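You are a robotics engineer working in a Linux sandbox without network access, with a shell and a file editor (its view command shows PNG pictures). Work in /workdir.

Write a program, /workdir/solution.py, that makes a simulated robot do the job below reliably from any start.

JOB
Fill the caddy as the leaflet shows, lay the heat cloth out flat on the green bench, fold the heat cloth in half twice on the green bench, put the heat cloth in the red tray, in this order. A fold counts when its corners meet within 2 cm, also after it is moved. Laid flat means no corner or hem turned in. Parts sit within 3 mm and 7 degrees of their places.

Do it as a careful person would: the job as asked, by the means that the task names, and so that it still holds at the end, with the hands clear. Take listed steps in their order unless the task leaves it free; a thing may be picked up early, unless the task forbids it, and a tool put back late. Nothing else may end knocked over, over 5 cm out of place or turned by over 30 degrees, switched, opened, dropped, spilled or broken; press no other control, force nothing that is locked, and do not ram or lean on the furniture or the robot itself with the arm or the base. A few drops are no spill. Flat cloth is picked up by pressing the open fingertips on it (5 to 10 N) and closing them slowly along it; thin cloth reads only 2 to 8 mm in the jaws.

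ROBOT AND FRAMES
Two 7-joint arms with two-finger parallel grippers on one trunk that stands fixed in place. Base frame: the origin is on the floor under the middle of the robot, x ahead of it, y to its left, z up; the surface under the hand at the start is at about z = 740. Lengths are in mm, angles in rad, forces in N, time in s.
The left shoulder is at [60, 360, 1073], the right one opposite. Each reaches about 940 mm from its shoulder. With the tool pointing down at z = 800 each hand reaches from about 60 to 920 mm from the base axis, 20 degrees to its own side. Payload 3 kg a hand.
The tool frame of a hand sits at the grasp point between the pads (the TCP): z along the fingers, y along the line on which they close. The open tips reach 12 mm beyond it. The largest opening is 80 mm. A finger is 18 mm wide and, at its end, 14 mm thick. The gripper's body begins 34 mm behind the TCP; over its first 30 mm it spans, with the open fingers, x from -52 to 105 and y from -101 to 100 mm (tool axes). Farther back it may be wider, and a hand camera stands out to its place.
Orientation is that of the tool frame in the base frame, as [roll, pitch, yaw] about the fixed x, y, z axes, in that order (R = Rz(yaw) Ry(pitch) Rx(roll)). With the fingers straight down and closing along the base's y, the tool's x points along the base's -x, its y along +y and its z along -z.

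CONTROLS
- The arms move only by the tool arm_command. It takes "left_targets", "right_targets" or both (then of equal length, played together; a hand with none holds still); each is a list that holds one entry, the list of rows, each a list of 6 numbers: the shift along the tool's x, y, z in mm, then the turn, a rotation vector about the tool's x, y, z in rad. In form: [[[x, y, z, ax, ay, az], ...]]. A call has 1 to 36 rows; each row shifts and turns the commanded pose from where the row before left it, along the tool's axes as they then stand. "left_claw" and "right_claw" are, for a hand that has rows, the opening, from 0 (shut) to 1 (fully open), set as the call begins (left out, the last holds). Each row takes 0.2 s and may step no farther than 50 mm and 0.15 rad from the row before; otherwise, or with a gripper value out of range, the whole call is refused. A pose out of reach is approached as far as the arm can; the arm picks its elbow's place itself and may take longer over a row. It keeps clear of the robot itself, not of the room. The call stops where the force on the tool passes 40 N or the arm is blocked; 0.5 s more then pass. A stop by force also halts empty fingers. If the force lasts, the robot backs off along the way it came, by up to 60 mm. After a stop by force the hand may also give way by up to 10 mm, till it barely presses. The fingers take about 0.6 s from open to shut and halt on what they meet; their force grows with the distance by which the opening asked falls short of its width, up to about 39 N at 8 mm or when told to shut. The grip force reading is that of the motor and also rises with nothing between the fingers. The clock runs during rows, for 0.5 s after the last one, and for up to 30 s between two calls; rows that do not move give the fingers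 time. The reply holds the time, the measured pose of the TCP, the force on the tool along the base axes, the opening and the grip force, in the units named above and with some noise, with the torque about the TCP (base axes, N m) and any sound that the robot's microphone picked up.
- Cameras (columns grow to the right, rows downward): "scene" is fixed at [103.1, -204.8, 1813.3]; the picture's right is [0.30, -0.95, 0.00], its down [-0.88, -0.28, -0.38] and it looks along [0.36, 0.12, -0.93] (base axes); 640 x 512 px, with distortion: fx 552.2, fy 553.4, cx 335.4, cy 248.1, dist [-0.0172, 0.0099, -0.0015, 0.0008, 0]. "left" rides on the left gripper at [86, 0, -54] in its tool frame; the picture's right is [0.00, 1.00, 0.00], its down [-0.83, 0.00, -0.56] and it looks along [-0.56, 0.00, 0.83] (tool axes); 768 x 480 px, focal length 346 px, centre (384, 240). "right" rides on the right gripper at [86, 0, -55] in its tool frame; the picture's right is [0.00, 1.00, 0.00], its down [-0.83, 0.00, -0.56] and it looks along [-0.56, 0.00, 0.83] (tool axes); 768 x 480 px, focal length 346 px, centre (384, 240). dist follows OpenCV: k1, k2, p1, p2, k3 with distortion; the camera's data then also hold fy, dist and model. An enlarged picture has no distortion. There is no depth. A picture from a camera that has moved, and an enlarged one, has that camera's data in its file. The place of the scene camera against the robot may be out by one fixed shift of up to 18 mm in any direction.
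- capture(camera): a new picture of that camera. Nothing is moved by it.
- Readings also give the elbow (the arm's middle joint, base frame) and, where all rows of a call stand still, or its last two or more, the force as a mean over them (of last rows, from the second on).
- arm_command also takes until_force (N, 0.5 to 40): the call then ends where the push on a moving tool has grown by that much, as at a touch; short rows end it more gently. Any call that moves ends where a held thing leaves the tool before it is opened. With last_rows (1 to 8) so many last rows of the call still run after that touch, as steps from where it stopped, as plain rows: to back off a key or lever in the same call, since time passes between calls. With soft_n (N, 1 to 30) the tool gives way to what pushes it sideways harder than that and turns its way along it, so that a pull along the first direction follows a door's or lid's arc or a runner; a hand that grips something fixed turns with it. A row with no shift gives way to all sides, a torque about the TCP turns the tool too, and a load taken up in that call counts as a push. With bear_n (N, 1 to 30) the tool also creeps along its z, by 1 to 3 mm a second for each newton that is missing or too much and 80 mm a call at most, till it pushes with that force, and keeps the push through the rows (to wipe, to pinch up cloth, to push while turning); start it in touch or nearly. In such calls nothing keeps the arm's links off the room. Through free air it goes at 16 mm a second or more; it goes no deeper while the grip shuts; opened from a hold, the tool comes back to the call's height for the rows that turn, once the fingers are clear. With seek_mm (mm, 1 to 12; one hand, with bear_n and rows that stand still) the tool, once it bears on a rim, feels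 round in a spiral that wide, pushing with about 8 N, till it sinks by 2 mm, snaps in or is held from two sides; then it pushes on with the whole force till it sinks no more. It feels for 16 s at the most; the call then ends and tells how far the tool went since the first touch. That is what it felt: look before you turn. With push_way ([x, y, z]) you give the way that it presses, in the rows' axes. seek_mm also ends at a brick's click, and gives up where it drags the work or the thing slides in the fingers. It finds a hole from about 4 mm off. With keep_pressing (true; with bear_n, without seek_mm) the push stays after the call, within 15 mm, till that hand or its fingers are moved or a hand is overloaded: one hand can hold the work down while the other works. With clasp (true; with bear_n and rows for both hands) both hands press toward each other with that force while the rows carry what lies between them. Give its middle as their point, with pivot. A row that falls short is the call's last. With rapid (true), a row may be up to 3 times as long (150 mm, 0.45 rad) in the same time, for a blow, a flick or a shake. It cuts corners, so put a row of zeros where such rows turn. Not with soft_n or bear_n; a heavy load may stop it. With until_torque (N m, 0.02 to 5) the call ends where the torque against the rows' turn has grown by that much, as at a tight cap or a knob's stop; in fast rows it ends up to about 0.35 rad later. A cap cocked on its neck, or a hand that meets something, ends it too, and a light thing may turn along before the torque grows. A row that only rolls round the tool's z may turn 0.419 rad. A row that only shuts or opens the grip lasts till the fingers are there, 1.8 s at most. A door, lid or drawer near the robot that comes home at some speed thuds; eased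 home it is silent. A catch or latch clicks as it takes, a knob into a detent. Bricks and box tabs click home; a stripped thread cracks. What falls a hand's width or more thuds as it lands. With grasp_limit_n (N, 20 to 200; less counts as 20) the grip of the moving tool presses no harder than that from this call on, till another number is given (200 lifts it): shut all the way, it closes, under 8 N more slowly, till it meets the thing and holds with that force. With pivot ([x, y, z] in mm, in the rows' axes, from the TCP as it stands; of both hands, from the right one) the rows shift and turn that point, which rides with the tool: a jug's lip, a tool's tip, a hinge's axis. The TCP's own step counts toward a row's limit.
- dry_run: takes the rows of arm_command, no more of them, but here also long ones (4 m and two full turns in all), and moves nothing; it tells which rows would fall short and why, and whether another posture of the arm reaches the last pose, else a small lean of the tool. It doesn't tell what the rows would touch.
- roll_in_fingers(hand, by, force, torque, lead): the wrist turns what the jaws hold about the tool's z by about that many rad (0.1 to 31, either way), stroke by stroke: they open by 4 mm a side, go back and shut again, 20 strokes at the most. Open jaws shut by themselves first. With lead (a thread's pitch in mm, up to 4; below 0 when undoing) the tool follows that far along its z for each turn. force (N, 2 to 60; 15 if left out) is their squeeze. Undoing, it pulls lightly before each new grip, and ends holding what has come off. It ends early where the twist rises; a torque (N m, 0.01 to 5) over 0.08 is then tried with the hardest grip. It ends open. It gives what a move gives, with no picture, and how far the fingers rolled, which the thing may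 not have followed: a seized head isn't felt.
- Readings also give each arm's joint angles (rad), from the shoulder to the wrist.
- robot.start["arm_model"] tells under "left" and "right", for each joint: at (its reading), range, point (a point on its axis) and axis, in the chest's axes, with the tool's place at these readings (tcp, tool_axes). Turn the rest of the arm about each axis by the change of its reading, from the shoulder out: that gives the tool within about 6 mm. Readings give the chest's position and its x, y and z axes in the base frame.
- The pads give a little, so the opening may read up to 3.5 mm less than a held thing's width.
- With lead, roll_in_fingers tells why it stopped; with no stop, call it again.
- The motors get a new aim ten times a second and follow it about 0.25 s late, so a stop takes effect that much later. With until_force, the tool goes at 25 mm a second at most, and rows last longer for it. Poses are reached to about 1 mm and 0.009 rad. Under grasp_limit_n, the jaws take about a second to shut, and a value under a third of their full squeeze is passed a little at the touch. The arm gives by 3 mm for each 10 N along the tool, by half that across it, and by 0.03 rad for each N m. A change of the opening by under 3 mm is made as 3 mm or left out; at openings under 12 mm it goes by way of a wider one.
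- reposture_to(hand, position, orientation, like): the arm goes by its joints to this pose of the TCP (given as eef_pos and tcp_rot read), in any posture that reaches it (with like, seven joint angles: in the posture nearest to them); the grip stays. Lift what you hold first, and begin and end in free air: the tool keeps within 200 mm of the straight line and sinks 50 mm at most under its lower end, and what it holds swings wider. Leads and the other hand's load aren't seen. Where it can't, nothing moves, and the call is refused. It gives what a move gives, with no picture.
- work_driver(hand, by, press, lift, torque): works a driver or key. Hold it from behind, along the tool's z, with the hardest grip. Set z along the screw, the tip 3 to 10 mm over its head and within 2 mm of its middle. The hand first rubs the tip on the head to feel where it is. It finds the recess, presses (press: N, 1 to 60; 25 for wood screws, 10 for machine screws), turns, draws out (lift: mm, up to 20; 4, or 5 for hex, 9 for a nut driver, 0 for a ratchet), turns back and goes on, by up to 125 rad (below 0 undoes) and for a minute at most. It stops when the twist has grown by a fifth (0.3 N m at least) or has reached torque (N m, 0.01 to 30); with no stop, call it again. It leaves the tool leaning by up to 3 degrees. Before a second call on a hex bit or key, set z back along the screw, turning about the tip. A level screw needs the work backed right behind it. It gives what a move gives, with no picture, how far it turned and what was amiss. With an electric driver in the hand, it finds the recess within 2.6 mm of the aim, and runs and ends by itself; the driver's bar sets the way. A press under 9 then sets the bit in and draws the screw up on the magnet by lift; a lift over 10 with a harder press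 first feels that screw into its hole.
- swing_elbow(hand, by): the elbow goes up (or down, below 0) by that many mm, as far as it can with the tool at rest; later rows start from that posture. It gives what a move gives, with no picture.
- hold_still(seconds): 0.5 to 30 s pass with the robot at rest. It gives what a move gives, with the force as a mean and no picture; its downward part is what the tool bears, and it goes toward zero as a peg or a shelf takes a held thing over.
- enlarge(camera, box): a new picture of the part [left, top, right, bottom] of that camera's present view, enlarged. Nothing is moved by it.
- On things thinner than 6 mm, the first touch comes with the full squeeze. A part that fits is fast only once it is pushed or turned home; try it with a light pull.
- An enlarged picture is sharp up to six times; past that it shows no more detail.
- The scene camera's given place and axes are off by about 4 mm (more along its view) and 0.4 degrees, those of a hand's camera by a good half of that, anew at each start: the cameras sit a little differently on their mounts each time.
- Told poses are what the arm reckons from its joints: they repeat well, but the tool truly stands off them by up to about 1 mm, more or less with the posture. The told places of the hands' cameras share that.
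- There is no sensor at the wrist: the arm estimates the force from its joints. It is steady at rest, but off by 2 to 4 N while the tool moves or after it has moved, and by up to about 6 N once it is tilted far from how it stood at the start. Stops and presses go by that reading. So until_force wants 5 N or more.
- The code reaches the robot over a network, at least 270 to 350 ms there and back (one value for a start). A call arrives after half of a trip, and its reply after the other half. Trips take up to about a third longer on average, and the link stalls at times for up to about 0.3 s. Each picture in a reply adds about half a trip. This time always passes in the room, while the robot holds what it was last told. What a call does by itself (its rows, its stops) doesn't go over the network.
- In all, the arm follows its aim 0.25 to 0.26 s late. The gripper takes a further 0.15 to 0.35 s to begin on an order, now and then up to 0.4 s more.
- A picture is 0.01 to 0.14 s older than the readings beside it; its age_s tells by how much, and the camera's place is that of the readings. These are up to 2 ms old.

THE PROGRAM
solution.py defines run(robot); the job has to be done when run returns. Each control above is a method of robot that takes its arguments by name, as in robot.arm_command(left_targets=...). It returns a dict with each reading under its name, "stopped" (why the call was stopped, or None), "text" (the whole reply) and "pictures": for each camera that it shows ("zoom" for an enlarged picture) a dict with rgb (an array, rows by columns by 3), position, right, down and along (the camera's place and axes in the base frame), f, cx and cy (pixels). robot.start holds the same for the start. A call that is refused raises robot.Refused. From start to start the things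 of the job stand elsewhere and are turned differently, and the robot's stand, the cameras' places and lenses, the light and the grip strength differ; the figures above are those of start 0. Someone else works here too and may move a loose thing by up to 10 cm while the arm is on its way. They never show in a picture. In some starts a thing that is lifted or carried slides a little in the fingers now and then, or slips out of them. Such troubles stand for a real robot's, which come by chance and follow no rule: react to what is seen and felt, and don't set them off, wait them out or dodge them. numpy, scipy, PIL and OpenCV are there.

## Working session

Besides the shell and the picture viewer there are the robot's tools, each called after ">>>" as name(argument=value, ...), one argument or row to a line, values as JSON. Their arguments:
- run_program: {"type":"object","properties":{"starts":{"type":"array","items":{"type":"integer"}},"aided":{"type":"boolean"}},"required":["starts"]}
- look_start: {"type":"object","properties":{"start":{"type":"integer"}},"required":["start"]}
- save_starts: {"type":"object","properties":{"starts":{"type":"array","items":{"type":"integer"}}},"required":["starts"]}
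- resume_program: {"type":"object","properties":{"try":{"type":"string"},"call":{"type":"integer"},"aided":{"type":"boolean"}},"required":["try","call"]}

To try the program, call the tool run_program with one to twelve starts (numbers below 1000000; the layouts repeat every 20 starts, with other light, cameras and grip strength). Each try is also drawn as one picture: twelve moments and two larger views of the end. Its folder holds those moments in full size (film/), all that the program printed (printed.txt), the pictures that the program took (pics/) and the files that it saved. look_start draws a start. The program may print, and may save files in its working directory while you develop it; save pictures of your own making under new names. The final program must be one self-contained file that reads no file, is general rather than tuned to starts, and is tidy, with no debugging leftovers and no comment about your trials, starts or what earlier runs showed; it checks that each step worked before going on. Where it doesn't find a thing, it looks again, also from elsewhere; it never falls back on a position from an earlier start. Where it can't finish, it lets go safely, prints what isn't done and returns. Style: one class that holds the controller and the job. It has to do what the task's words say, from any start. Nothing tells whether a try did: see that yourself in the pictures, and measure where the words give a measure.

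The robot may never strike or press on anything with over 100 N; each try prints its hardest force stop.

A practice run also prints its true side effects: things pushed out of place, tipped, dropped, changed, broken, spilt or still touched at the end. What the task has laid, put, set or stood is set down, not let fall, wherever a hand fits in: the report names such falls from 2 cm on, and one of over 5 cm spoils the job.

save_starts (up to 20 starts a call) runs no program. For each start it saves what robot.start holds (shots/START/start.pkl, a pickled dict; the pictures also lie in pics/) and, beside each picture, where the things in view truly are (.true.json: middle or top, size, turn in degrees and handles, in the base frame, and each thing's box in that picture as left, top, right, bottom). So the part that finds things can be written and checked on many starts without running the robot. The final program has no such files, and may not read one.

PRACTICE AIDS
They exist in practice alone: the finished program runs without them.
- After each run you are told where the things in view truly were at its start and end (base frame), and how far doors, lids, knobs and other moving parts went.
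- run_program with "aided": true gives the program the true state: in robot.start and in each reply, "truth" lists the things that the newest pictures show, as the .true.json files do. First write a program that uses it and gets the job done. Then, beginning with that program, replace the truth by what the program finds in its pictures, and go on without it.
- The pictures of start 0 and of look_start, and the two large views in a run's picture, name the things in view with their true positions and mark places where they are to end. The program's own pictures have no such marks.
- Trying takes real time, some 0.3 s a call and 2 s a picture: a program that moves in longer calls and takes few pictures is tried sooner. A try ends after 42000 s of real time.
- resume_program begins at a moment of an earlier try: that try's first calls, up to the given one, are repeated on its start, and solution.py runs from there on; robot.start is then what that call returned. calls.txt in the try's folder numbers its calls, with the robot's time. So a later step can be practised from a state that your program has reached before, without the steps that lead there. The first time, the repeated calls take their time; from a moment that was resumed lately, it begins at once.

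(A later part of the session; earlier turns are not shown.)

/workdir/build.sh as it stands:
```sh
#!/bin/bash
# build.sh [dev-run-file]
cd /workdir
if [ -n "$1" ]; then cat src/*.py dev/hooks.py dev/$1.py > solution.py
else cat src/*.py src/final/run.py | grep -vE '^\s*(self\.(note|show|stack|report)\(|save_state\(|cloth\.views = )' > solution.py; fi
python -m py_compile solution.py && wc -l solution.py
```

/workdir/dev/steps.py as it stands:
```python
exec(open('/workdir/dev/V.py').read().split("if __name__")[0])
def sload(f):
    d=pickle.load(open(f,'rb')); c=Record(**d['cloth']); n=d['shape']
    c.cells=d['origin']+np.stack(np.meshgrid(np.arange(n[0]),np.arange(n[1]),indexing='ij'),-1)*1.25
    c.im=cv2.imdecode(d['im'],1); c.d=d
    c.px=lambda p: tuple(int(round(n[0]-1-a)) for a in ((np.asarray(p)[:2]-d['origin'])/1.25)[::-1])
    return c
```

```bash
cd /workdir && cat src/40_control.py
```

```text
# ---------------------------------------------------------------- the job

PATIENCE = 6000.0  # time after which the cloth is not spread anew


class Unfinished(Exception):
    """A step of the job could not be done."""


class Job:
    """The controller of both arms, and the job that it does with them."""

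    def __init__(self, robot):
        self.robot = robot
        self.readings = robot.hold_still(seconds=0.5)
        self.cameras = {hand: self.camera_on(hand) for hand in SHOULDERS}
        self.parking = {'left': tool_pose((400, 330), 1080, -40), 'right': tool_pose((400, -350), 1080, 20)}
        self.bench = self.leaflet = self.tray = self.tray_home = self.caddy = self.covered = self.square = None
        self.held = None   # the part that was last taken
        self.loose = []    # parts that stand on the bench
        self.seated = []   # parts that stand in the caddy
        self.failures = []  # poses of parts, and of the tool, at which a part could not be taken
        self.avoided = []  # places at which a pinch caught no cloth, or did no good
        self.released = []  # places at which the cloth was last let go

    # ------------------------------------------------------------ moving

    def pose(self, hand):
        """The tool's pose, with its yaw counted on through the turns that the wrist has made."""
        turn = Rotation.from_euler('xyz', self.readings[hand + '_tcp_rot']) * DOWN.inv()
        pose = np.r_[self.readings[hand + '_eef_pos'], turn.as_euler('ZYX', degrees=True)]
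        twist = np.degrees(self.readings[hand + '_joint angles'][6]) * (1 if hand == 'left' else -1)
        rough = bearing(wrist_offset(hand, pose)) + twist
        pose[3] = rough + wrap(pose[3] - rough)
        return pose

    def poses(self):
        return {hand: self.pose(hand) for hand in SHOULDERS}

    def width(self, hand):
        return self.readings[hand + '_gripper_width']

    def squeeze(self, hand):
        return self.readings[hand + '_finger_force']

    def steps(self, paths, step):
        """The hands' common way through their paths, as poses by row and hand. All end together."""
        ways = [np.vstack([self.pose(hand), path]) for hand, path in paths.items()]
        corners = np.stack([np.pad(way, ((max(map(len, ways)) - len(way), 0), (0, 0)), 'edge') for way in ways], 1)
        poses = [corners[0]]
        for start, end in zip(corners, corners[1:]):
            tenths = np.array([rows_between(leg) for leg in np.linspace(start, end, 11, axis=1)])
            count = max(norm(end[:, :3] - start[:, :3]).max() / step, 10 * norm(tenths[..., 3:]).max() / 0.14, 0.5)
            poses.extend(np.linspace(start, end, int(np.ceil(count)) + 1)[1:])
        return np.array(poses)

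    def move(self, paths, step=48.0, opening=None, rest=0, **options):
        """Lead each hand through its pose or list of poses. False if stopped or left short."""
        poses = self.steps(paths, step)
        poses = np.concatenate([poses] + [poses[-1:]] * rest)
        for first in range(0, len(poses) - 1, 36):
            command = dict(options)
            for index, hand in enumerate(paths):
                command[hand + '_targets'] = [rows_between(poses[first:first + 37, index])]
                if opening is not None:
                    command[hand + '_claw'] = (opening[hand] if isinstance(opening, dict) else opening) / 80
            self.readings = self.robot.arm_command(**command)
            goals = poses[first:first + 37][-1]
            missed = max(norm(self.pose(hand)[:3] - goal[:3]) for hand, goal in zip(paths, goals))
            if self.readings['stopped'] or missed > 12:
                return False
        return True

    def grip(self, hands, opening, rows=1, **options):
        """Set the opening of hands that stand still, or with None keep it."""
        for hand in hands:
            options[hand + '_targets'] = [[[0.0] * 6] * rows]
            if opening is not None:
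                options[hand + '_claw'] = opening / 80
        self.readings = self.robot.arm_command(**options)

    def can_follow(self, paths):
        """Whether the arms can go along these paths from where they are."""
        poses = self.steps(paths, 48.0)
        poses = poses[np.unique(np.linspace(0, len(poses) - 1, 37).astype(int))]
        rows = {hand + '_targets': [rows_between(poses[:, index])] for index, hand in enumerate(paths)}
        try:
            return 'every row is in reach' in self.robot.dry_run(**rows)['text']
        except self.robot.Refused:
            return False

    def way(self, hand, start, goal, height):
        """Poses that lead up to a height at least, across within reach, and down to a goal."""
        def slow_climb(pose, top):  # among the things on the bench the rows are short
            return [raised(pose, level) for level in np.arange(pose[2] + 22, min(top - 10, 930), 22)]

        ends = raised([start, goal], 0)
        ends[:, 2] = np.maximum([start[2], goal[2]], height)
        count = 2 + int(max(norm(ends[1, :3] - ends[0, :3]) / 44, np.abs(ends[1, 3:] - ends[0, 3:]).sum() / 7.8))
        level = within_reach(hand, np.linspace(*ends, count))
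        if self.leaflet is not None and height < LEAFLET_TOP + 40:
            if clearance(level, 60, leaflet_points(self.leaflet)).min() < 15:
                return self.way(hand, start, goal, height + 30)
        return np.vstack(slow_climb(start, ends[0, 2]) + [level] + slow_climb(goal, ends[1, 2])[::-1] + [goal])

    def travel(self, hand, goal, height, opening=None):
        """Go to a pose over the top of things, and come to rest there."""
        return self.move({hand: self.way(hand, self.pose(hand), goal, height)}, opening=opening, rest=1)

    def reach(self, hand, goal, height, opening=None):
        """Travel with an empty hand. Where the arm is wound up or jams, give it its usual posture, then the other arm too."""
        for jammed in ([hand] * (self.winding(hand) > 1.5), [hand], [OTHER[hand], hand]):
            for arm in jammed:
                self.reset_posture(arm)
            if self.travel(hand, goal, height, opening):
                return
        raise Unfinished(f'the {hand} hand cannot get to {np.round(goal[:3])}')

    def winding(self, hand):
        """How far the upper arm is twisted. Much of that swings the elbow out when the arm is drawn in."""
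        return abs(self.readings[hand + '_joint angles'][2])

    def reset_posture(self, hand, *over):
        """Take a hand up and, by the joints, ahead of its shoulder and then high over poses, with the elbow on top."""
        self.move({hand: within_reach(hand, raised([self.pose(hand)], max(self.pose(hand)[2], 1120)))})
        for goal in within_reach(hand, raised([tool_pose(SHOULDERS[hand] + (400, 0, 0), 0), *over], 1120)):
            turn, yaw = np.radians([bearing(wrist_offset(hand, goal)), goal[3]]) * (1 if hand == 'left' else -1)
            with suppress(self.robot.Refused):
                self.readings = self.robot.reposture_to(
                    hand=hand, position=goal[:3].tolist(), orientation=orientation(goal).as_euler('xyz').tolist(),
                    like=[-float(turn), 0.0, 0.0, 2.2, 0.0, 1.0, float(yaw - turn)])

    def unwind(self, hand):
        """Give an arm that is wound up its usual posture, and bring the hand back. False if it did not get there."""
        pose = self.pose(hand)
        if self.winding(hand) < 1.2:
            return True
        self.reset_posture(hand, pose)
        return self.travel(hand, pose, 960)

    # ------------------------------------------------------------ looking

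    def tool(self, hand):
        return self.pose(hand)[:3], orientation(self.pose(hand))

    def camera_on(self, hand):
        """How a hand's camera sits on its tool."""
        view = make_view(self.robot.capture(camera=hand)['pictures'][hand], self.tool(hand), self.width(hand))
        tcp, turn = self.tool(hand)
        return Record(offset=turn.inv().apply(view.position - tcp), axes=turn.inv().as_matrix() @ view.axes,
                      focal=view.focal, centre=view.centre, size=np.array(view.rgb.shape[1::-1]),
                      error=np.zeros(6), cast=None)

    def look(self, hand, target=None, half=0.0):
        """A view of a hand's camera: all of it, or enlarged to a half width around a target."""
        camera, (tcp, turn) = self.cameras[hand], self.tool(hand)
        if target is None:
            picture = self.robot.capture(camera=hand)['pictures'][hand]
        else:
            local = (turn.inv().apply(target - tcp) - camera.offset) @ camera.axes
            size = np.minimum(camera.size * half * camera.focal / local[2] / camera.size[1], camera.size / 2)
            middle = np.clip(camera.centre + camera.focal * local[:2] / local[2], size, camera.size - size)
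            frame = np.r_[middle - size, middle + size].round().astype(int).tolist()
            picture = self.robot.enlarge(camera=hand, box=frame)['pictures']['zoom']
        view = make_view(picture, (tcp, turn), self.width(hand))
        view.cast = camera.cast
        mount(view, camera.error)
        return view

    def look_from(self, place, height, pitch=34.0, yaw=0.0, target=None, half=0.0, hand='left'):
        """A view with a hand's camera at a place; a pitch of 34 makes it look straight down."""
        if not self.has_cloth(OTHER[hand]):
            self.park(OTHER[hand])
        pose = pose_with(self.cameras[hand].offset, at(place, height), tool_pose(place, 0, yaw, pitch))
        self.reach(hand, within_reach(hand, pose[None])[0], min(pose[2], 1060), opening=80)
        return self.look(hand, target, half)

    def park(self, hand):
        """Take a hand out of the way; first straight away from the other one, if that is near."""
        pose, away = self.pose(hand), self.pose(hand)[:3] - self.pose(OTHER[hand])[:3]
        if norm(pose[:3] - self.parking[hand][:3]) > 20:
            if norm(away) < 230:
                aside = pose + np.r_[unit(away[:2]) * 100, 0, 0.4 * (OUTWARD[hand] - pose[3]), 0, 0]
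                self.travel(hand, raised(aside, max(pose[2], 930)), 930)
            self.reach(hand, self.parking[hand], 1000, opening=80)
            if self.winding(hand) > 0.6:
                self.reset_posture(hand)
                self.reach(hand, self.parking[hand], 1000)

    def things(self, but=None):
        """Points on each thing that rises high above the bench."""
        return ([caddy_points(self.caddy), leaflet_points(self.leaflet)]
                + [part_points(part.name, part.pose) for part in self.loose if part is not but]
                + [part_points(part.name, self.hole_pose(part.hole), HOLE_FLOOR) for part in self.seated])

    def obstacles(self, but=None):
        return np.vstack(self.things(but) + [tray_points(self.tray), wall_points(self.bench)])
```

```bash
cd /workdir && cat src/50_caddy.py
```

```text
    # ------------------------------------------------------------ filling the caddy

    def survey(self, shift=0.0):
        """Views of the whole work area, with the bench, the leaflet, the tray and the caddy found in them."""
        views = [self.look_from((x - shift / 2, y + shift), 1230, pitch) for x, y, pitch in (
            (450, -20, 34), (450, 250, 34), (450, 520, 34), (570, 540, 15), (570, 300, 15), (570, 60, 15))]
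        self.cameras['left'].cast = colour_cast(views)
        for view in views:
            view.cast = self.cameras['left'].cast
        self.bench = find_bench(views)
        self.leaflet = find_leaflet(views, self.bench)
        self.tray = find_tray(views, self.bench)
        self.parking['right'][1] = max(self.tray[1] - 60, -480)
        self.caddy, _ = find_caddy(views, self.bench, (220, -250), (900, 720))
        cells = grid((200, -300), (900, 700), 10).reshape(-1, 2)
        self.covered = cells[blend(views, 'bench', at(cells, BENCH))[0] < 0.3]
        return views

    def calibrate_camera(self):
        """Use the caddy as a target, to learn how the left camera truly sits on its mount."""
        views = []
        for yaw, side, height in ((0, -90, 1040), (0, 50, 930), (-90, 0, 930), (-180, 0, 930)):
            self.reach('left', tool_pose(placed((-25, side), (*self.caddy[:2], yaw)), height, yaw), 930, opening=80)
            views.append(self.look('left', at(self.caddy, CADDY_TOP), 90))
        fit = calibrate(views, self.caddy)
        if fit is None:
            return None
        self.cameras['left'].error, self.caddy = fit
        return dot_colours(views, self.caddy)

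    def room_at(self, cells):
        """How far places are from the caddy, the leaflet and the tray."""
        return np.min([gap(box(self.caddy, np.negative(CADDY_HALF), CADDY_HALF), cells),
                       gap(box(self.leaflet, (0, -210), (193, 210)), cells),
                       gap(box(self.tray, (-115, -115), (115, 115)), cells)], 0)

    def find_loose(self, views, names):
        """Find the named parts where they stand on the bench. Places that have failed before count less."""
        def likeliest(name):
            found = [each for each in find_parts(views, name, cells, names.count(name) + 2) if each[1] > 0.28]
            return sorted(found, key=lambda each: -each[1] * 0.7 ** self.failed_at(each[0]))[:names.count(name)]

        cells = grid((200, -400), (900, 720), 2.5).reshape(-1, 2)
        cells = cells[(gap(self.bench, cells) < 0) & (self.room_at(cells) > 8)]
        for view in views:
            mount(view, self.cameras['left'].error)
        self.loose = [Record(name=name, pose=pose, sure=score > 0.5 and not self.failed_at(pose))
                      for name in dict.fromkeys(names) for pose, score in likeliest(name)]

    def failed_at(self, pose):
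        """How often a close look or a grip has already failed at about this place or tool pose."""
        return sum(len(other) == len(pose) and norm((other - pose)[[0, 1, *range(3, len(pose))]]) < 30 for other in self.failures)

    def hole_pose(self, hole):
        return np.append(placed(hole, self.caddy), self.caddy[2])

    def fill_caddy(self):
        """Tubes by the dots at their holes, then the candles, the block and the glue."""
        for shift in (0, 50, -50):
            views = self.survey(shift)
            colours = self.calibrate_camera()
            if colours:
                break
        else:
            raise Unfinished('the caddy was not found')
        places = dict(zip(colours, TUBE_HOLES))
        waiting = [Record(name=name, hole=hole, step=step, failures=0) for name, hole, step in zip(
            TUBE_COLOURS + ('candle', 'candle', 'block', 'glue'),
            [places[colour] for colour in TUBE_COLOURS] + CANDLE_HOLES + [BLOCK_HOLE, GLUE_HOLE],
            (1, 1, 1, 1, 2, 2, 3, 4))]
        self.find_loose(views, [slot.name for slot in waiting])
        while waiting:
            slot = min(waiting, key=lambda slot: (slot.step, slot.failures // 3))
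            if self.seat_part(slot):
                waiting.remove(slot)
                self.seated.append(slot)
                waiting = waiting or self.empty_slots()
                if len(self.loose) >= len(waiting):
                    continue
            slot.failures += 1
            if slot.failures > 8:
                raise Unfinished(f'the {slot.name} part could not be put in the caddy')
            views = self.survey(40 * (slot.failures % 3 - 1))
            self.find_loose(views, [slot.name for slot in waiting])
            if slot in waiting and not any(part.sure for part in self.loose if part.name == slot.name):
                self.right_part(views, slot.name)

    def empty_slots(self):
        """Look down on the caddy, and give back the slots in which no part shows."""
        self.loose, empty = [], self.seated
        for shift in ((0, 0), (-50, 40), (-50, -40)):
            views = [self.look_from(self.caddy[:2] + shift, 1200, target=at(self.caddy, CADDY_TOP + 50), half=110)]
            empty = [slot for slot in empty if top_shows(views, slot.name, self.hole_pose(slot.hole), HOLE_FLOOR) < 0.3]
            if not empty:
                break
        self.seated = [slot for slot in self.seated if slot not in empty]
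        return empty

    def seat_part(self, slot):
        """Take a part to its hole, by way of a free spot on the bench if one grip will not do."""
        parts = [part for part in self.loose if part.name == slot.name]
        if not parts:
            return False
        part = max(parts, key=lambda part: (
            part.sure, clearance(tool_pose(part.pose, 810), 30, self.obstacles(part))[0]))
        plan = self.plan_transfer(part, self.hole_pose(slot.hole), HOLE_FLOOR)
        if plan is None and self.move_aside(part):
            plan = self.plan_transfer(part, self.hole_pose(slot.hole), HOLE_FLOOR)
        if not (plan and self.pick_part(part, plan)):
            return False
        if self.insert_part(part, plan, slot.hole):
            return True
        if self.holds(part):
            self.set_down(part, plan.place[4])
        return False

    def free_spots(self):
        """Poses on the bench, in easy reach and clear of everything, turned as the caddy is; the best first."""
        cells = grid((250, -200), (750, 700), 20).reshape(-1, 2)
        cells = cells[np.abs(norm(cells - SHOULDERS['left'][:2]) - 480) < 100]
        room = np.minimum(KDTree(np.vstack([self.obstacles()[:, :2], self.covered])).query(cells)[0],
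                          -gap(self.bench, cells))
        order = np.argsort(0.05 * norm(cells - self.caddy[:2]) - np.minimum(room, 140))
        return at(cells[order[room[order] >= min(room.max(), 70)]], self.caddy[2])

    def plan_transfer(self, part, goal, floor):
        """The best way to take a part to a goal that the arm can follow, or None."""
        for plan in plan_transfers(part.name, part.pose, goal, floor, self.obstacles(part)):
            path = np.vstack([self.way('left', self.pose('left'), plan.pick, 930),
                              self.way('left', plan.pick, plan.place, plan.carry)])
            if self.can_follow({'left': path}):
                return plan
        return None

    def move_aside(self, part):
        """Stand a part on a free spot."""
        plan = self.plan_transfer(part, self.free_spots()[0], BENCH)
        return bool(plan) and self.pick_part(part, plan) and self.set_down(part, plan.place[4])

    def pick_part(self, part, plan):
        """Look closely at a standing part and grip it."""
        kind = PARTS[part.name]
        above = raised(plan.pick, max(895, BENCH + kind.height + 65))
        for stand in (above, within_reach('left', above[None] + (0, 0, 30, np.sign(-40 - above[3]) * 50, 0, 0))[0]):
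            self.reach('left', stand, 930, 2 * kind.radius + 14)
            pose, sure = fit_part(self.look('left', at(part.pose, BENCH + kind.height / 2), 70), part.name, part.pose)
            self.note('fit', part.name, pose, sure)
            if sure > 0.52:
                yaw = plan.pick[3] + (wrap(pose[2] - plan.pick[3], 90) if kind.square else 0)
                grip = tool_pose(pose[:2] + heading(yaw) * plan.shift, plan.pick[2], yaw, plan.pick[4])
                return self.move({'left': raised(grip, above[2] - 10)}) and self.take(part, grip, at(pose, BENCH))
        self.failures.append(part.pose)
        return False

    def take(self, part, grip, foot):
        """Come down on a part and grip it. Notes where its foot then is in the tool's frame."""
        opening = self.width('left')
        if not self.move({'left': grip}, step=22, rest=1):
            return False
        self.grip(['left'], 0)
        if not self.holds(part):
            self.grip(['left'], opening)
            return False
        tcp, turn = self.tool('left')
        part.foot = turn.inv().apply(foot - tcp) * (1, 0, 1)
        self.held, self.loose = part, [other for other in self.loose if other is not part]
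        return True

    def holds(self, part):
        return abs(self.width('left') - 2 * PARTS[part.name].radius + 1) < 3

    def foot(self, part):
        """Where the foot of the held part is."""
        tcp, turn = self.tool('left')
        return tcp + turn.apply(part.foot)

    def carry(self, part, place, height, pose):
        """Bring the held part over a place. False if it is no longer in the fingers."""
        goal = pose_with(part.foot, at(place, height), pose)
        self.travel('left', goal, goal[2] - height + CARRY)
        return self.holds(part)

    def lower(self, part, place, height, pose):
        """Lower the foot of the held part toward a place and height, till it touches."""
        self.move({'left': pose_with(part.foot, at(place, height), pose)}, step=5, until_force=6)
        self.note('depth', self.foot(part)[2], self.force('left'), self.width('left'))

    def let_go(self, middle):
        """Let a part go and rise over its middle, with the fingers as wide as its neighbours allow."""
        pose, width, points = np.r_[middle[:2], self.pose('left')[2:]], self.width('left'), self.obstacles()
        for rise in (0, 16):
            opening = width + next((more for more in (16, 12, 8) if clearance(
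                pose + (0, 0, rise, 0, 0, 0), width + more, points[points[:, 2] > CADDY_TOP])[0] > 1.5), 5)
            if opening > self.width('left') + 3.5:
                self.grip(['left'], opening)
            self.move({'left': pose + np.outer((rise, rise + 16), (0, 0, 1, 0, 0, 0))}, step=6)
        self.move({'left': raised(pose, 930)}, step=22)

    def set_down(self, part, pitch, lying=None):
        """Put the held part on a free spot of the bench, with the hand at a pitch.

        A part that lies, at the given angle to the hand, is laid so that it can be stood up from there.
        """
        def options():
            for spot in self.free_spots()[:60:3]:
                height = pose_with(part.foot, at(spot, BENCH), tool_pose(spot, 0, 0, pitch))[2]
                poses, room, cost = grip_options(part.name, spot, height, pitch, 0, 40, points)
                twist = np.abs(poses[:, 3] - bearing(spot[:2] - SHOULDERS['left'][:2]) + 75)
                order = np.argsort(cost - np.minimum(room, 30) + 0.05 * twist)
                for pose in poses[order[room[order] > 8]][::1 if PARTS[part.name].square else 4][:6]:
                    if lying is None or any(plan.upright for plan in plan_rightings(
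                            part.name, np.append(spot[:2], wrap(pose[3] + lying)), points, [0])):
                        if self.can_follow({'left': self.way('left', now, pose, height - BENCH + CARRY)}):
                            yield spot, pose

        points, now = self.obstacles(), self.pose('left')
        spot, pose = next(options(), (self.free_spots()[0], now))
        if not self.carry(part, spot, BENCH + 30, pose):
            return False
        self.lower(part, spot, BENCH - 10, pose)
        part.pose, part.sure = np.append(self.foot(part)[:2], spot[2]), True
        self.let_go(self.pose('left'))
        if lying is None and abs(pose[4] - pitch) < 5:
            self.loose.append(part)
        return True

    def right_part(self, views, name):
        """Look for a part that lies on the bench, and stand it up."""
        doubtful = [part for part in self.loose if part.name == name]
        self.loose = [part for part in self.loose if part.name != name]
        cells = grid((200, -120), (900, 720), 3)
        allowed = (self.room_at(cells) > 3) & ~heap(views, cells, self.bench)
        for part in self.loose:
            allowed &= (norm(cells - part.pose[:2]) > 25) | (not part.sure)
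        for _ in range(3):
            part = Record(name=name, pose=find_lying(views, name, cells, allowed, self.bench)[0])
            allowed &= norm(cells - part.pose[:2]) > 45
            for _ in range(4):
                part.pose = self.inspect_lying(name, part.pose)
                if part.pose is None:
                    break
                if self.handle_lying(part):
                    return
        self.loose += doubtful

    def inspect_lying(self, name, rough):
        """The pose of a lying part from close above, or None if it is not there."""
        yaw = bearing(rough[:2] - SHOULDERS['left'][:2])
        try:
            view = self.look_from(rough, 1100, yaw=yaw, target=at(rough, BENCH), half=110)
        except Unfinished:
            return None
        cells = grid(rough[:2] - 100, rough[:2] + 100, 1.5)
        allowed = (self.room_at(cells) > 3) & ~heap([view], cells, self.bench)
        pose, score = find_lying([view], name, cells, allowed, self.bench)
        self.note('lying', name, pose, score)
        return top_forward(view, name, pose) if score > 0.38 else None

    def handle_lying(self, part):
        """Stand a lying part up (then True), or else make room around it."""
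        for plan in plan_rightings(part.name, part.pose, self.obstacles()):
            if not self.failed_at(plan.pick) and self.can_follow({'left': self.way('left', self.pose('left'), plan.pick, 960)}):
                self.note('righting', plan)
                if (self.travel('left', raised(plan.pick, 900), 960, plan.opening)
                        and self.take(part, plan.pick, plan.foot)):
                    return self.set_down(part, plan.pitch, None if plan.upright else -plan.turn) and plan.upright
                self.failures.append(plan.pick)
                self.reset_posture('left')
                return False
        near = [other for other in self.loose if norm(other.pose[:2] - part.pose[:2]) < 150]
        if near:
            self.move_aside(min(near, key=lambda other: norm(other.pose[:2] - part.pose[:2])))
        return False

    def refit_caddy(self, part):
        """Measure the caddy again, with a part in the hand. False if it was not where it had been."""
        def view_of(half):
            view = self.look('left', at(self.caddy, CADDY_TOP), half)
            hide(view, self.foot(part) + list(product((-17, 17), (-17, 17), (-15, PARTS[part.name].height))))
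            return view

        view = view_of(100)
        for slot in self.seated:
            hide(view, part_points(slot.name, self.hole_pose(slot.hole), HOLE_FLOOR))
        pose, share = fit_outline([view], caddy_outline, self.caddy, (6, 4, 2, 1.2), True)
        self.note('caddy', pose - self.caddy, share)
        if share > 0.55:
            self.caddy = pose
            return True
        self.move({'left': within_reach('left', raised([self.pose('left')], 1120))}, rest=1)
        self.caddy, _ = find_caddy([view_of(500)], self.bench, self.caddy[:2] - 240, self.caddy[:2] + 240)
        return False

    def insert_part(self, part, plan, hole):
        """Carry the held part over its hole, aim, and lower it till it stands in it."""
        planned = self.caddy[2]
        for _ in range(3):
            back = heading(plan.place[3]) * min(plan.place[4], 0) * 4  # keeps the caddy in view
            if not self.carry(part, self.hole_pose(hole)[:2] + back, CARRY, plan.place):
                return False
            if self.refit_caddy(part):
                break
        else:
            return False
        pose = plan.place + (0, 0, 0, wrap(self.caddy[2] - planned), 0, 0)
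        place = self.hole_pose(hole)
        if not (self.move({'left': [pose_with(part.foot, at(place, height), pose)
                                    for height in (CARRY, CADDY_TOP + 30)]}, step=22)
                and self.move({'left': pose_with(part.foot, at(place, CADDY_TOP + 18), pose)}, step=6, rest=1)):
            return False
        middle = pose_with(part.foot, at(place, CADDY_TOP), pose)
        for seek in (3, 6, 0):
            self.lower(part, place, HOLE_FLOOR + (plan.drop or -5), pose)
            held = self.holds(part)
            if not held or self.foot(part)[2] < CADDY_TOP - 6:
                self.let_go(middle)
                return held or self.is_seated(part.name, hole)
            if seek:
                down = orientation(pose).inv().apply(-UP).tolist()
                self.grip(['left'], 0, rows=3, bear_n=8, seek_mm=seek, push_way=down)
                place = self.foot(part)
        return False

    def is_seated(self, name, hole):
        """Whether the hand's camera, from where it is, shows the part standing on the hole's floor."""
        pose = self.hole_pose(hole)
        view = self.look('left', at(pose, HOLE_FLOOR + PARTS[name].height / 2), 80)
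        fit, sure = fit_part(view, name, pose, HOLE_FLOOR)
        self.note('seated', name, fit - pose, sure)
        return sure > 0.45 and norm(fit[:2] - pose[:2]) < 3
```

```bash
cd /workdir && cat src/60_cloth.py
```

```text
    # ------------------------------------------------------------ handling the cloth

    def free_room(self, cells):
        """How far places are from the things on the bench and from its edge."""
        return np.minimum(self.room_at(cells), -gap(self.bench, cells))

    def spot_cloth(self):
        """The rough place of the cloth, from wide views."""
        cells = grid((150, -700), (1000, 700), 5)
        views = [self.look_from(place, 1230) for place in ((520, 150), (520, -80))]
        for view, thing in product(views, self.things()):
            hide(view, thing)
        mask = largest(heap(views, cells, self.bench))
        return cells[mask].mean(0) if mask.any() else self.tray[:2]

    def see_tray(self):
        """Measure the tray's place again, with the right camera; at first also that end of the bench."""
        views = [self.look_from(self.tray[:2] + shift, 1230, hand='right') for shift in ((30, 250), (30, 0))]
        if self.tray_home is None:
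            self.cameras['right'].cast = views[0].cast = views[1].cast = colour_cast(views)
            self.bench = box((0, 0, 0), (self.bench[:, 0].min(), find_bench(views)[:, 1].min()), self.bench.max(0))
        self.tray = find_tray(views, self.bench)

    def align_camera(self, hand):
        """Correct the place of a hand's camera, by looking down at the bench both ways round."""
        place = (SHOULDERS[hand][:2] + (420, 0)) * (1, 0.45)
        yaw = bearing(place - SHOULDERS[hand][:2])
        views = [self.look_from(place, 1230, 34, yaw + turn, hand=hand) for turn in (90, -90)]
        shift = mounting_shift(views, grid(place - 300, place + 300, 1.5))
        self.note('aligned', hand, shift)
        self.cameras[hand].error[:2] += shift

    def viewer(self, place):
        """The hand whose camera looks best at a place."""
        return 'left' if norm(place - self.tray[:2]) > 170 else 'right'

    def see_cloth(self, place):
        """The cloth from three places above it. Follows it if it is not where it was expected."""
        for _ in range(4):
            hand = self.viewer(place)
            yaw = LOOKING[hand]
            views = [self.look_from(place + turned(offset, yaw), 1230, pitch, yaw, at(place, BENCH), 255, hand)
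                     for *offset, pitch in ((150, -115, 46), (150, 115, 46), (20, 0, 34))]
            for view, thing in product(views, self.things()):
                hide(view, thing)
            cells = grid(place - 260, place + 260, 1.25)
            cloth = find_cloth(views, cells, gap(self.bench, cells) < -3)
            self.note('cloth', cloth and (cloth.centre, cloth.share))
            if cloth is None:
                place = self.spot_cloth()
                continue
            cloth.views = views
            middle = (cloth.outline.min(0) + cloth.outline.max(0)) / 2
            if norm(middle - place) < 20 or norm(cloth.outline - place).max() < 250:
                break
            place = middle
        if cloth is None:
            raise Unfinished('the cloth was not found')
        return cloth

    def has_cloth(self, hand):
        return 0.9 < self.width(hand) < 13

    def approach(self, plans):
        """Bring the open hands over the pinches of the first plan that the arms can follow.

        Gives that plan, with the hands' way back.
        """
        for hand in SHOULDERS:
            self.park(hand)
        for plan in plans:
            paths = {hand: self.way(hand, self.pose(hand), raised(pose, 880), 960) for hand, pose in plan.poses.items()}
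            rows, onward = self.steps(paths, 40), getattr(plan, 'paths', plan.poses)
            if hands_apart(rows) and self.can_follow(
                    {hand: np.vstack([paths[hand], pose, onward[hand]]) for hand, pose in plan.poses.items()}):
                plan.back = dict(zip(paths, self.steps(paths, 48)[::-1].swapaxes(0, 1)))
                if self.move(paths, opening={hand: pinch.opening for hand, pinch in plan.pinches.items()}, rest=1) and all(
                        map(self.unwind, paths)):
                    return plan
                for hand in SHOULDERS:
                    self.park(hand)
        return None

    def touch(self, poses, heights, step=15):
        """Lower hands over the cloth's heights to their poses on the bench, the last bit slowly."""
        def above(rises):
            return {hand: [pose + (0, 0, rise, 0, 0, 0) for rise in rises(hand)] for hand, pose in poses.items()}

        if not self.move(above(lambda hand: [8 + heights[hand]]), step=step):
            return False
        self.move(above(lambda hand: [4, 2.8, 1.8, 0.8, 0, -0.6, -1.2]), step=4, until_force=25)
        return True

    def pinch(self, poses, heights, force=7):
        """Raise a ridge of cloth between the pressed fingertips, ease off and shut them on it.

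        Gives the hands that then hold it.
        """
        if not self.touch(poses, heights):
            return []
        self.grip(poses, None, rows=3, bear_n=force)
        pressed = {hand: self.pose(hand) for hand in poses}
        self.grip(poses, np.clip(0.42 * min(map(self.width, poses)), 14, 20), rows=2, bear_n=force)
        rise = 2.0 if self.readings['stopped'] else 2 + 0.3 * force  # a stop takes the give out of the arms
        self.move({hand: pose + (0, 0, rise, 0, 0, 0) for hand, pose in pressed.items()}, step=4, rest=2)
        self.shut(poses)
        return [hand for hand in poses if self.has_cloth(hand)]

    def shut(self, hands):
        """Shut the fingers. Those that halt with little force get a new start."""
        for last in (False, False, True):
            self.grip(hands, 0, rows=2)
            self.note('pinch', [(h, self.pose(h)[2].round(1), self.width(h), self.readings[h + '_finger_force']) for h in hands])
            hands = [hand for hand in hands if self.squeeze(hand) < 9]
            if last or not hands:
                break
            self.grip(hands, 13, rows=2)

    def undo_pinch(self, poses, opening):
        """Open the fingers and lift them a little. A ridge that they held is drawn flat again."""
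        holding = {hand: pose for hand, pose in poses.items() if self.has_cloth(hand)}
        if holding:
            self.grip(holding, 13, rows=2)
            self.move({hand: self.pose(hand) + (0, 0, 1, 0, 0, 0) for hand in holding}, rest=1)  # a hand that gave way returns
            if self.touch(holding, dict.fromkeys(holding, -4), 2):
                self.grip(holding, None, rows=3, bear_n=7)
                self.grip(holding, opening, rows=2, bear_n=7)
        self.move({hand: self.pose(hand) + (0, 0, 20, 0, 0, 0) for hand in poses}, step=6)
        self.grip(poses, opening, rows=3)

    def release(self, hands, opening=36):
        """Let go of the cloth and rise from it slowly."""
        self.released = [self.pose(hand)[:2] for hand in hands]
        self.grip(hands, opening, rows=2)
        self.rise(hands)

    def rise(self, hands):
        self.move({hand: [self.pose(hand) + (0, 0, 15, 0, 0, 0)] for hand in hands}, step=5)
        self.move({hand: [raised(self.pose(hand), 900)] for hand in hands}, step=22)

    def lift_cloth(self, paths):
        """Lift the cloth along the paths, slowly at first. False if it was lost or the way was barred."""
        return (self.move({hand: path[0] for hand, path in paths.items()}, step=22)
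                and self.move({hand: path[1:] for hand, path in paths.items()}, rest=1)
                and all(map(self.has_cloth, paths)))

    def lead(self, paths, step, rest=0):
        """Lead the held cloth along paths. False if it was lost or the way was barred.

        A light grip may be reported as lost while the cloth is still between the fingers; then the move goes on.
        """
        for stops in range(12):
            rows = self.steps(paths, step)
            if not all(map(self.has_cloth, paths)):
                break
            if self.move(paths, step=step, rest=rest):
                return True
            if 'left the tool' not in self.readings['text'] and (stops > 1 or 'out of reach' not in self.readings['text']):
                break
            reached = norm(rows - list(map(self.pose, paths))).sum(1).argmin()
            paths = dict(zip(paths, rows[min(reached + 1, len(rows) - 1):].swapaxes(0, 1)))
        return False

    def lead_in_legs(self, paths, legs):
        """Lead the held cloth along paths, in legs of (poses, step, rest). False if it was lost or the way was barred."""
        ends = np.cumsum([leg[0] for leg in legs])
        return all(self.lead({hand: path[end - count:end] for hand, path in paths.items()}, step, rest)
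                   for end, (count, step, rest) in zip(ends, legs))

    def lay_with_both(self, hem_side, flip, bundled):
        """Stretch the cloth that hangs from both hands and lay it on the work square, turned over if asked.

        The pinched hem is on its far side (1) or its near one (-1).
        """
        def swing(place, height, span):
            return swinging_paths(self.poses(), [(*place, height, turn, span)])

        def has_room(place):  # a wall stands behind the bench
            return self.room_at(place + hem).min() > 5 and (place + 0.8 * hem)[:, 0].max() < self.bench[:, 0].max() - 105

        middle, turn = self.square[:2], self.square[2]
        loose = self.move(swing(middle, HANG, 400 if bundled else CLOTH - 2 * INSET + 8), step=2.5, until_force=6)
        taut = station_of(self.poses())[4] - (0 if loose else 12)
        self.note('taut', taut, [(self.width(h), self.force(h)) for h in SHOULDERS])
        if not all(map(self.has_cloth, SHOULDERS)):
            return
        hem = across(heading(turn)) * np.linspace(-CLOTH / 2, CLOTH / 2, 11)[:, None]
        way, spans = -hem_side if flip else hem_side, np.arange(taut, min(taut, 290) - 1, -50)
        for side, reach, aside, span, most in product((way, -way), range(124, 0, -12), (0, -20), spans, (430, 380)):
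            ahead = heading(turn) * side
            end = placed((reach * side, aside), self.square)
            run = next((run for run in range(most, 330, -10) if has_room(end - ahead * run)), 330)
            start = swing(end - ahead * run, HANG - 15, span)
            paths = {hand: laying_path(hand, pose[:2], pose[3], -ahead * run, 1066, self.obstacles(), pose[4] * (span < 260))
                     for hand, pose in facing((*end, 900, turn, span)).items()}
            if all(path is not None for path in paths.values()) and self.can_follow(
                    {hand: np.vstack([start[hand], path]) for hand, path in paths.items()}):
                self.note('lay', side, reach, run, aside, span, side != hem_side)
                if self.lead(start, 30):
                    self.lay(paths, side == hem_side)
                return

    def lay(self, paths, hem_ahead):
        """Let the hanging cloth come to rest at the start of the paths, lay it down along them, and let go.

        A pinched hem that is ahead would fall under the cloth. So it is drawn out and pressed flat.
        """
        if self.lead_in_legs(paths, ((1, 30, 3), (2, 20, 0), (3, 48, 0), (1, 10, 0))) and hem_ahead:
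            self.note('laid', [self.width(h) for h in paths])
            ends = {hand: path[-1] - (0, 0, 5, 0, 0, 0) for hand, path in paths.items()}
            self.undo_pinch(ends, 54)
            self.grip(ends, 0, rows=2)
            if not any(map(self.has_cloth, paths)):
                self.move({hand: smoothing_path(end, unit((end - paths[hand][-2])[:2])) for hand, end in ends.items()},
                          step=4, until_force=25)
        if all(self.pose(hand)[2] < BENCH + 60 for hand in paths):
            self.release(paths, 36 * any(map(self.has_cloth, paths)))

    def lay_with_one(self, hand):
        """Lift the cloth by one point and lay it across the work square. If that fails, let it sink there."""
        self.park(OTHER[hand])
        self.lift_cloth(lifting_paths({hand: self.pose(hand)}, self.square))
        middle, angles = self.square[:2], self.square[2] + np.array([45, -45, 20, -20, 0]) * (1 if hand == 'left' else -1)
        paths = (laying_path(hand, middle + heading(angle) * reach, angle, -(reach + 270) * heading(angle), 1210, self.obstacles())
                 for reach in range(220, 0, -30) for angle in angles)
        for path in islice((path for path in paths if path is not None and self.can_follow({hand: path})), 1):
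            self.note('one', path[-1], path[0])
            self.lay({hand: path}, False)
        if self.has_cloth(hand):
            self.note('SINK')
            self.travel(hand, air_pose(hand, middle, BENCH + 50, self.pose(hand)[3]), 1000)
            self.release([hand])

    def put_cloth_down(self):
        """If the cloth is still held, lay it out with one hand."""
        holding = list(filter(self.has_cloth, SHOULDERS))
        if holding:
            self.grip(holding, 0, rows=2)
            self.grip([OTHER[holding[-1]]], 50, rows=2)
            self.lay_with_one(holding[-1])

    def rub(self, cloth, spots, way):
        """Lead shut fingertips along a track over the cloth."""
        plan = self.approach(rubbing_plans(cloth, spots, way, self.obstacles()))
        if plan is None:
            return
        self.show(cloth, plan, 'rub')
        if self.touch(plan.poses, dict.fromkeys(plan.poses, 4)):
            self.move({plan.hand: plan.track}, step=4, until_force=25)
            self.note('rubstop', self.readings['stopped'])
        self.rise(plan.poses)
        self.move(plan.back)
        self.note('rubbed', self.truth())

    def relay(self, cloth, choices, flip=False):
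        """Take the cloth by the pinches of one of the choices and lay it out, turned over if asked.

        Gives the pinches by which it was held, or None if it was left as it lay, since one missed.
        """
        choices = [(worth - 0.4 * sum(norm(pinch.place - spot) < 45 for pinch in pinches for spot in self.avoided), pinches)
                   for worth, pinches in choices]
        plan = self.approach(spreading_plans(choices, self.square, self.obstacles()))
        if plan is None:
            raise Unfinished('the cloth is out of reach')
        self.show(cloth, plan, ('FLIP ' if flip else '') + ' '.join(f'{p.kind[:2]}{p.worth:.1f}' for h, p in sorted(plan.pinches.items())))
        self.note('kinds', {hand: pinch.kind for hand, pinch in plan.pinches.items()})
        hands = self.pinch(plan.poses, {hand: 0.6 * height_near(cloth, pose[:2], 25) for hand, pose in plan.poses.items()})
        if len(hands) < len(plan.poses) and not (hands and len(self.avoided) > 3):
            self.avoided += [pinch.place for hand, pinch in plan.pinches.items() if hand not in hands]
            self.undo_pinch(plan.poses, 36)
            self.rise(plan.poses)
            self.move(plan.back)
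            return None
        if len(hands) == 2 and self.lift_cloth(plan.paths):
            *middle, _, angle, _ = station_of(plan.poses)
            self.lay_with_both(1 if (middle - cloth.centre) @ heading(angle) > 0 else -1, flip, self.released and cloth.share < 0.7)
        self.put_cloth_down()
        self.avoided = [self.pose(hand)[:2] for hand in hands if plan.pinches[hand].kind == 'hem']
        return plan.pinches

    def unfold(self, place):
        """Open a fold that went wrong and lies at a pose, by the top layer at the corners farthest from the creases."""
        self.make_room()
        for deep in (1, 2, 1, 2):
            cloth = self.see_cloth(place[:2])
            holds = find_holds(cloth, deep)
            depths = np.array([hold.place @ heading(place[2]) + 15 * (hold.angle > 125) for hold in holds])
            self.avoided = []
            with suppress(Unfinished):
                if self.relay(cloth, hem_choices(cloth, list(compress(holds, depths < depths.min() + 50)))):
                    return

    def spread_cloth(self):
        """Lay the cloth out and rub it smooth till it lies flat.

        It is held by ever better holds, and at last by two corners. Where that opens nothing, two layers may
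        have been held, and the next holds are deep. A steep tent is pressed open. What is turned in underneath is
        left to trail once more; if it stays, the cloth is laid the other side up, where it can be stroked open.
        """
        def tries(flaw):
            return [old for old in rubbed if norm(flaw.place - old.place) < 30 and flaw.way @ old.way > 0.3
                    and max(flaw.lack, flaw.height) > 0.7 * max(old.lack, old.height)]

        def chances(flaw):
            if not flipped and (flat and flaw.lack < 7 and flaw.height < 14 if flaw.tent else flaw.height < 9):
                return 0
            return 1 + (flaw.height > 13) if flat or flaw.lack < 5 else 3 if flaw.height > 11 else 2

        place, rubbed, hung, share, flip, flipped = self.spot_cloth(), [], 0, 0, False, False
        while self.readings['t'] < PATIENCE:
            cloth = self.see_cloth(place)
            place, flaws = cloth.centre, find_flaws(cloth)
            self.note('flaws', is_flat(cloth, 8), [(f.place.round(), round(f.lack), round(f.height), round(f.thickness), 'T' * bool(f.tent), len(tries(f))) for f in flaws])
            worst = max(flaws, key=lambda flaw: flaw.lack, default=None)
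            lack = worst.lack if worst else 0
            nearly = cloth.share > 0.8 and lack < 75
            flat = is_flat(cloth, 14 if rubbed else 8) and lack < 14 and all(flaw.height < 25 for flaw in flaws)
            due = [flaw for flaw in flaws if len(tries(flaw)) < chances(flaw)]
            if nearly and due and len(rubbed) < 12 and (hung >= 1 + (lack > 30 and not flip) or flat):
                flaw = min(due, key=lambda flaw: len(tries(flaw)))
                flaw.stroked = flip or not flaw.tent
                for last in tries(flaw)[-1:] * flipped:  # the same again if it helped, or else the other
                    flaw.stroked = last.stroked == (flaw.lack < last.lack - 6)
                self.rub(cloth, stroking(flaw) if flaw.stroked else pressing(flaw), flaw.way)
                rubbed.append(flaw)
            elif flat:
                self.show(cloth, None, 'FLAT')
                return cloth
            else:
                pressed_in = bool(worst and tries(worst) and (lack < 30 or worst.height < 12))
                flip = nearly and hung + pressed_in > 1
                bundled = cloth.share < 0.45 and self.released
                deep = abs(cloth.share - share) < 0.04 and share < 0.7 and not bundled
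                holds = find_holds(cloth, deep)
                for hold in holds:
                    hold.worth *= 0.75 if nearly and lack > 9 and (hold.place - worst.place) @ worst.way > -60 else 1
                    hold.vain = cloth.share < 0.7 and any(norm(hold.place - spot) < 55 for spot in self.released)
                pinches = self.relay(cloth, bundle_choices(cloth, holds, self.released) if bundled else hem_choices(cloth, holds), flip)
                if pinches:
                    corners = [pinch.place for pinch in pinches.values() if pinch.kind == 'corner']
                    wide = len(corners) == 2 and norm(corners[0] - corners[1]) > 245 and cloth.share > 0.45
                    place, rubbed, hung = self.square[:2], [], 1 if flip else hung + (wide and not deep or nearly / 2)
                    share, flipped = 0 if deep else cloth.share, flipped or flip
        raise Unfinished('the cloth would not lie flat and fold true')
```

```bash
cd /workdir && cat src/70_fold.py
```

```text
    # ------------------------------------------------------------ folding the cloth

    def halve(self, cloth):
        """Make the first fold: lift the cloth by its middle line and lay the hanging halves down together.

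        The line is the one after which the second fold draws the lowest layer along the bias.
        Gives the pose at which it was laid, which points at the crease. None if it failed.
        """
        hands, bias = list(SHOULDERS), find_bias(cloth)
        upper, lengthwise = upper_side(cloth, bias), bias - drawing_twist(self.bench)
        middles = find_middles(cloth)[0]
        plan = self.approach(halving_plans(middles, upper, lengthwise, self.free_room, self.obstacles(), self.quarterings))
        self.show(cloth, plan, 'HALVE')
        if plan is None:
            self.relay(cloth, hem_choices(cloth, find_holds(cloth)))
            return None
        self.note('halve to', plan.place, self.mark('inner', plan.place[2] - plan.turn))
        if len(self.pinch(plan.poses, dict.fromkeys(hands, 4))) < 2:
            self.undo_pinch(plan.poses, 45)
            self.rise(hands)
            self.move(plan.back)
            return None
        if not self.lead_in_legs(plan.paths, ((1, 15, 0), (2, 25, 4), (2, 35, 0), (2, 18, 0))):
            self.put_cloth_down()
            return None
        self.grip(hands, 30, rows=2)
        self.move({hand: path[7] for hand, path in plan.paths.items()}, step=5)
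        self.grip(hands, 0, rows=2)
        self.move({hand: path[8:] for hand, path in plan.paths.items()}, step=3)
        self.note('ironed', self.truth(), [self.width(h) for h in hands])
        self.release(hands, 14)
        return plan.place

    def loosen(self, hand):
        """Ease the grip on a ridge of cloth till it is light; weak jaws need less easing. False if it holds nothing."""
        for aim in (np.interp(self.squeeze(hand), (24, 33), (3.6, 4.4)), 4.4, 4.4):
            for opening in (12, aim):
                self.grip([hand], opening, rows=3)
                self.readings = self.robot.hold_still(seconds=1.5)
            self.note('soft', self.width(hand), self.squeeze(hand), aim)
            if self.squeeze(hand) < 14:
                break
        return self.squeeze(hand) > 2

    def quarterings(self, middle, inward):
        """Ways to make the second fold, from the middle of the first crease and the way in from there."""
        tracks = drawing_tracks(self.bench, self.tray_home, self.room_at)
        return islice(quartering_plans(middle, inward, drawing_twist(self.bench), tracks, self.obstacles()), 60)

    def quarter(self, cloth, crease):
        """Make the second fold, with one hand at the first crease, where a pinch takes both layers.

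        The grip is light, so that the layers can settle on each other.
        Gives the pose at which it ends, beside the tray's own place and pointing at it. None if it failed.
        """
        hands, (middle, inward) = ['right'], side_toward(cloth, crease)
        plan = self.approach(self.quarterings(middle, inward))
        self.show(cloth, plan, 'QUARTER')
        if plan is None:
            return None
        self.note('quarter to', plan.place, plan.poses['right'], plan.lay[0], self.mark('lower', plan.poses['right'][3] - plan.lay[-1][3] + plan.place[2], plan))
        for nearer, force in ((0, 7), (4, 9), (7, 7), (2, 10)):
            poses = {'right': plan.poses['right'] - np.r_[inward * nearer, 0, 0, 0, 0]}
            if self.pinch(poses, {'right': 10}, force) and 2.8 < self.width('right') < 6.5 and self.loosen('right'):
                break
            self.undo_pinch(poses, 42)
        else:
            self.rise(hands)
            return None
        legs = (2, 16, 0), (1, 25, 6), (len(plan.lay) - 13, 12, 2), (12, 15, 0), (5, 4, 3)
        if not self.lead_in_legs(plan.paths, legs):
            self.put_cloth_down()
            return None
        self.stack(0)
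        self.release(hands, 18)
        self.note('quartered', self.truth())
        return plan.place

    def in_tray(self, points):
        return np.abs(turned(points - self.tray[:2], -self.tray[2])).max() < 118

    def see_corner(self, corner, hand):
        """How ragged a loose corner of the folded cloth is, from straight above."""
        view = self.look_from(corner.place, 1230, 34, LOOKING[hand], at(corner.place, BENCH), 105, hand)
        for thing in self.things():
            hide(view, thing)
        self.note('ragged', self.nv, corner.place.round(), round(bearing(corner.way)), raggedness(view, corner, 4 * self.in_tray(corner.place)), corner.height)
        return raggedness(view, corner, 4 * self.in_tray(corner.place))

    def see_folded(self, place, layers, most, stroke=True):
        """The cloth that lies at a pose in so many layers, or None if the layers are further apart than the most.

        Loose corners that stand up are first stroked down.
        """
        cloth = self.see_cloth(place[:2])
        self.report(cloth, 2 * CLOTH / layers, place[2])
        if not is_oblong(cloth, 2 * CLOTH / layers):
            return None
        corners = loose_corners(cloth, place[2])
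        curls = [corner for corner in corners if stroke and corner.height > 12]
        for curl in curls:
            flaw = Record(place=curl.place - curl.way * 8, way=curl.way, lack=12)
            self.rub(cloth, stroking(flaw) + (0, 0, layers - 1), curl.way)
        if curls:
            return self.see_folded(place, layers, most, False)
        most -= max(excess(cloth, 2 * CLOTH / layers)[2:].sum() - 17, 0)
        return cloth if all(self.see_corner(corner, self.viewer(place[:2])) < most for corner in corners) else None

    def sweep_fin(self, pose, outward, grip):
        """Come down around a standing fin, close the fingers in steps so that it stays upright, and grip it."""
        if all(self.move({'right': pose + (0, 0, rise, 0, 0, 0)}, step=step) for rise, step in ((25, 20), (4, 5))):
            for opening, out, rise in ((36, 5, 4), (36, 5, 0), (24, 0, 0), (13, -5, 0), (8, -7, 0)):
                self.move({'right': pose + np.r_[outward * out, rise, 0, 0, 0]}, step=3, opening=opening, rest=1)
            self.move({'right': grip}, step=3, rest=1)
            self.shut(['right'])

    def stow(self, cloth, angle, may_pinch):
        """Take the folded cloth by the fin at its closed corner, and draw it over the rim into the tray.

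        First the tray is brought back, as far as it leaves room for the fingers.
        Pinching up a new fin shifts the layers, so it is a last resort.
        Gives the pose at which the cloth should then lie, which points at the closed corner.
        """
        corners, twist = fit_quadrangle(cloth.outline), drawing_twist(self.bench)
        corner, outward = corners[(corners @ heading(angle)).argmax()], -side_toward(cloth, angle + twist)[1]
        angle = bearing(outward) - twist
        foot = corner - heading(angle - twist) * 19 - outward * 14
        sunk = may_pinch and height_near(cloth, foot, 9) < 13
        self.note('fin', foot, 'corner', corner, 'angle', angle, height_near(cloth, foot, 9), sunk)
        self.slide_tray(np.clip(self.tray_home[1] + 136 - min(corner[1], foot[1] + 46 * outward[1]), 0, 52))
        plan = self.approach(stowing_plans(foot, outward, angle, self.tray, sunk))
        self.show(cloth, plan, 'STOW')
        if plan is None:
            return np.append(cloth.centre, angle)
        path = plan.paths['right']
        if sunk:
            self.pinch(plan.poses, {'right': 10}, 8)
        else:
            self.sweep_fin(plan.poses['right'], outward, plan.grip)
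        self.note('fin held', self.width('right'), self.truth())
        if self.has_cloth('right') and self.width('right') > 2.8:
            if self.move({'right': path[:-1]}, step=16) and self.has_cloth('right'):
                self.move({'right': path[-1]}, step=6, rest=1)
        self.note('drawn', self.width('right'), self.truth(), path[-1])
        end = self.pose('right')
        angle += end[3] - plan.grip[3]
        self.release(['right'], 18)
        return np.append(end[:2] - heading(angle) * 95, angle)

    def slide_tray(self, aside):
        """Push the tray with the open fingers, till it stands so far to the right of its own place.

        They push its left wall, or, for a short way back, its right one from outside, leaning away from the hand rail.
        """
        for _ in range(3):
            shift = turned(self.tray_home[:2] - (0, aside) - self.tray[:2], -self.tray[2])[1]
            if abs(shift) < 9:
                return
            way, wall = np.sign(shift), -113 if shift > 0 and self.tray[1] > self.tray_home[1] - 65 else 113
            start, end, clear = (tool_pose(placed((0, wall - 11 * way + y), self.tray), BENCH + 26, self.tray[2] + 90,
                                           18 * (wall < 0)) for y in (-14 * way, shift, shift - 8 * way))
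            for hand in SHOULDERS:
                self.park(hand)
            self.reach('right', raised(start, 830), 930, 70)
            if self.move({'right': start}, step=5, until_force=10):
                self.move({'right': [end, clear]}, step=8)
            self.rise(['right'])
            self.see_tray()
            self.note('tray', self.tray, self.tray_home, aside)

    def make_room(self):
        """Slide the tray aside for a while, and choose where to spread the cloth."""
        self.slide_tray(90)
        self.square = work_square(self.free_room, self.obstacles())
        self.note('square', self.square, self.tray)

    def fold_and_stow(self, cloth):
        """Fold the flat cloth twice and put it in the tray. False as soon as a step has gone wrong."""
        place = self.halve(cloth)
        if place is None:
            return False
        cloth = self.see_folded(place, 2, 26, stroke=False)
        end = cloth and self.quarter(cloth, place[2])
        if end is not None:
            place = end
            for moves in range(5):
                cloth = self.see_folded(place, 4, 24, stroke=not moves)
                if cloth is None:
                    break
                if self.in_tray(cloth.outline):
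                    return True
                if moves < 4:
                    place = self.stow(cloth, place[2], moves > 1)
        self.unfold(place)
        return False

    def tidy_cloth(self):
        """Spread the cloth, fold it twice and put it in the tray. After a mishap, spread it anew."""
        self.see_tray()
        for hand in SHOULDERS:
            self.align_camera(hand)
        self.see_tray()
        self.tray_home = self.tray
        self.make_room()
        while not self.fold_and_stow(self.spread_cloth()):
            print('A fold did not come out true. Spreading the cloth anew.')

    def clear_hands(self):
        """Set down whatever is still held, bring the tray back to its place, and take the hands away."""
        if self.square is not None:
            self.put_cloth_down()
            self.slide_tray(0)
        elif self.held and self.holds(self.held):
            self.set_down(self.held, self.pose('left')[4])
        for hand in SHOULDERS:
            self.park(hand)
```

```bash
cd /workdir && (time Q=1 timeout 500 python dev/smoke.py 133_start240 132_start221) 2>&1 | tail -20
```

```text
2646 solution.py
start240 [ 437. -486.    0.] sq [ 490. -190.   20.] half [450. -30. 110.] (0, 0) q (array([ 522., -287.,  200.]), 45, ('r', 22, array([ 722., -588.]), -154)) [  -6.  -18. -134.] [90, 14, 0] 3.7
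start221 [ 542. -435.    0.] sq [530.  10.   0.] half [570. -70.  -2.] (88, 0) q (array([ 617., -128.,  -70.]), -45, ('r', 22, array([260.,   0.]), -150)) [  -5.   -5. -135.] [90, 0, 0] 3.2

real	0m7.807s
user	0m7.515s
sys	0m0.250s
```

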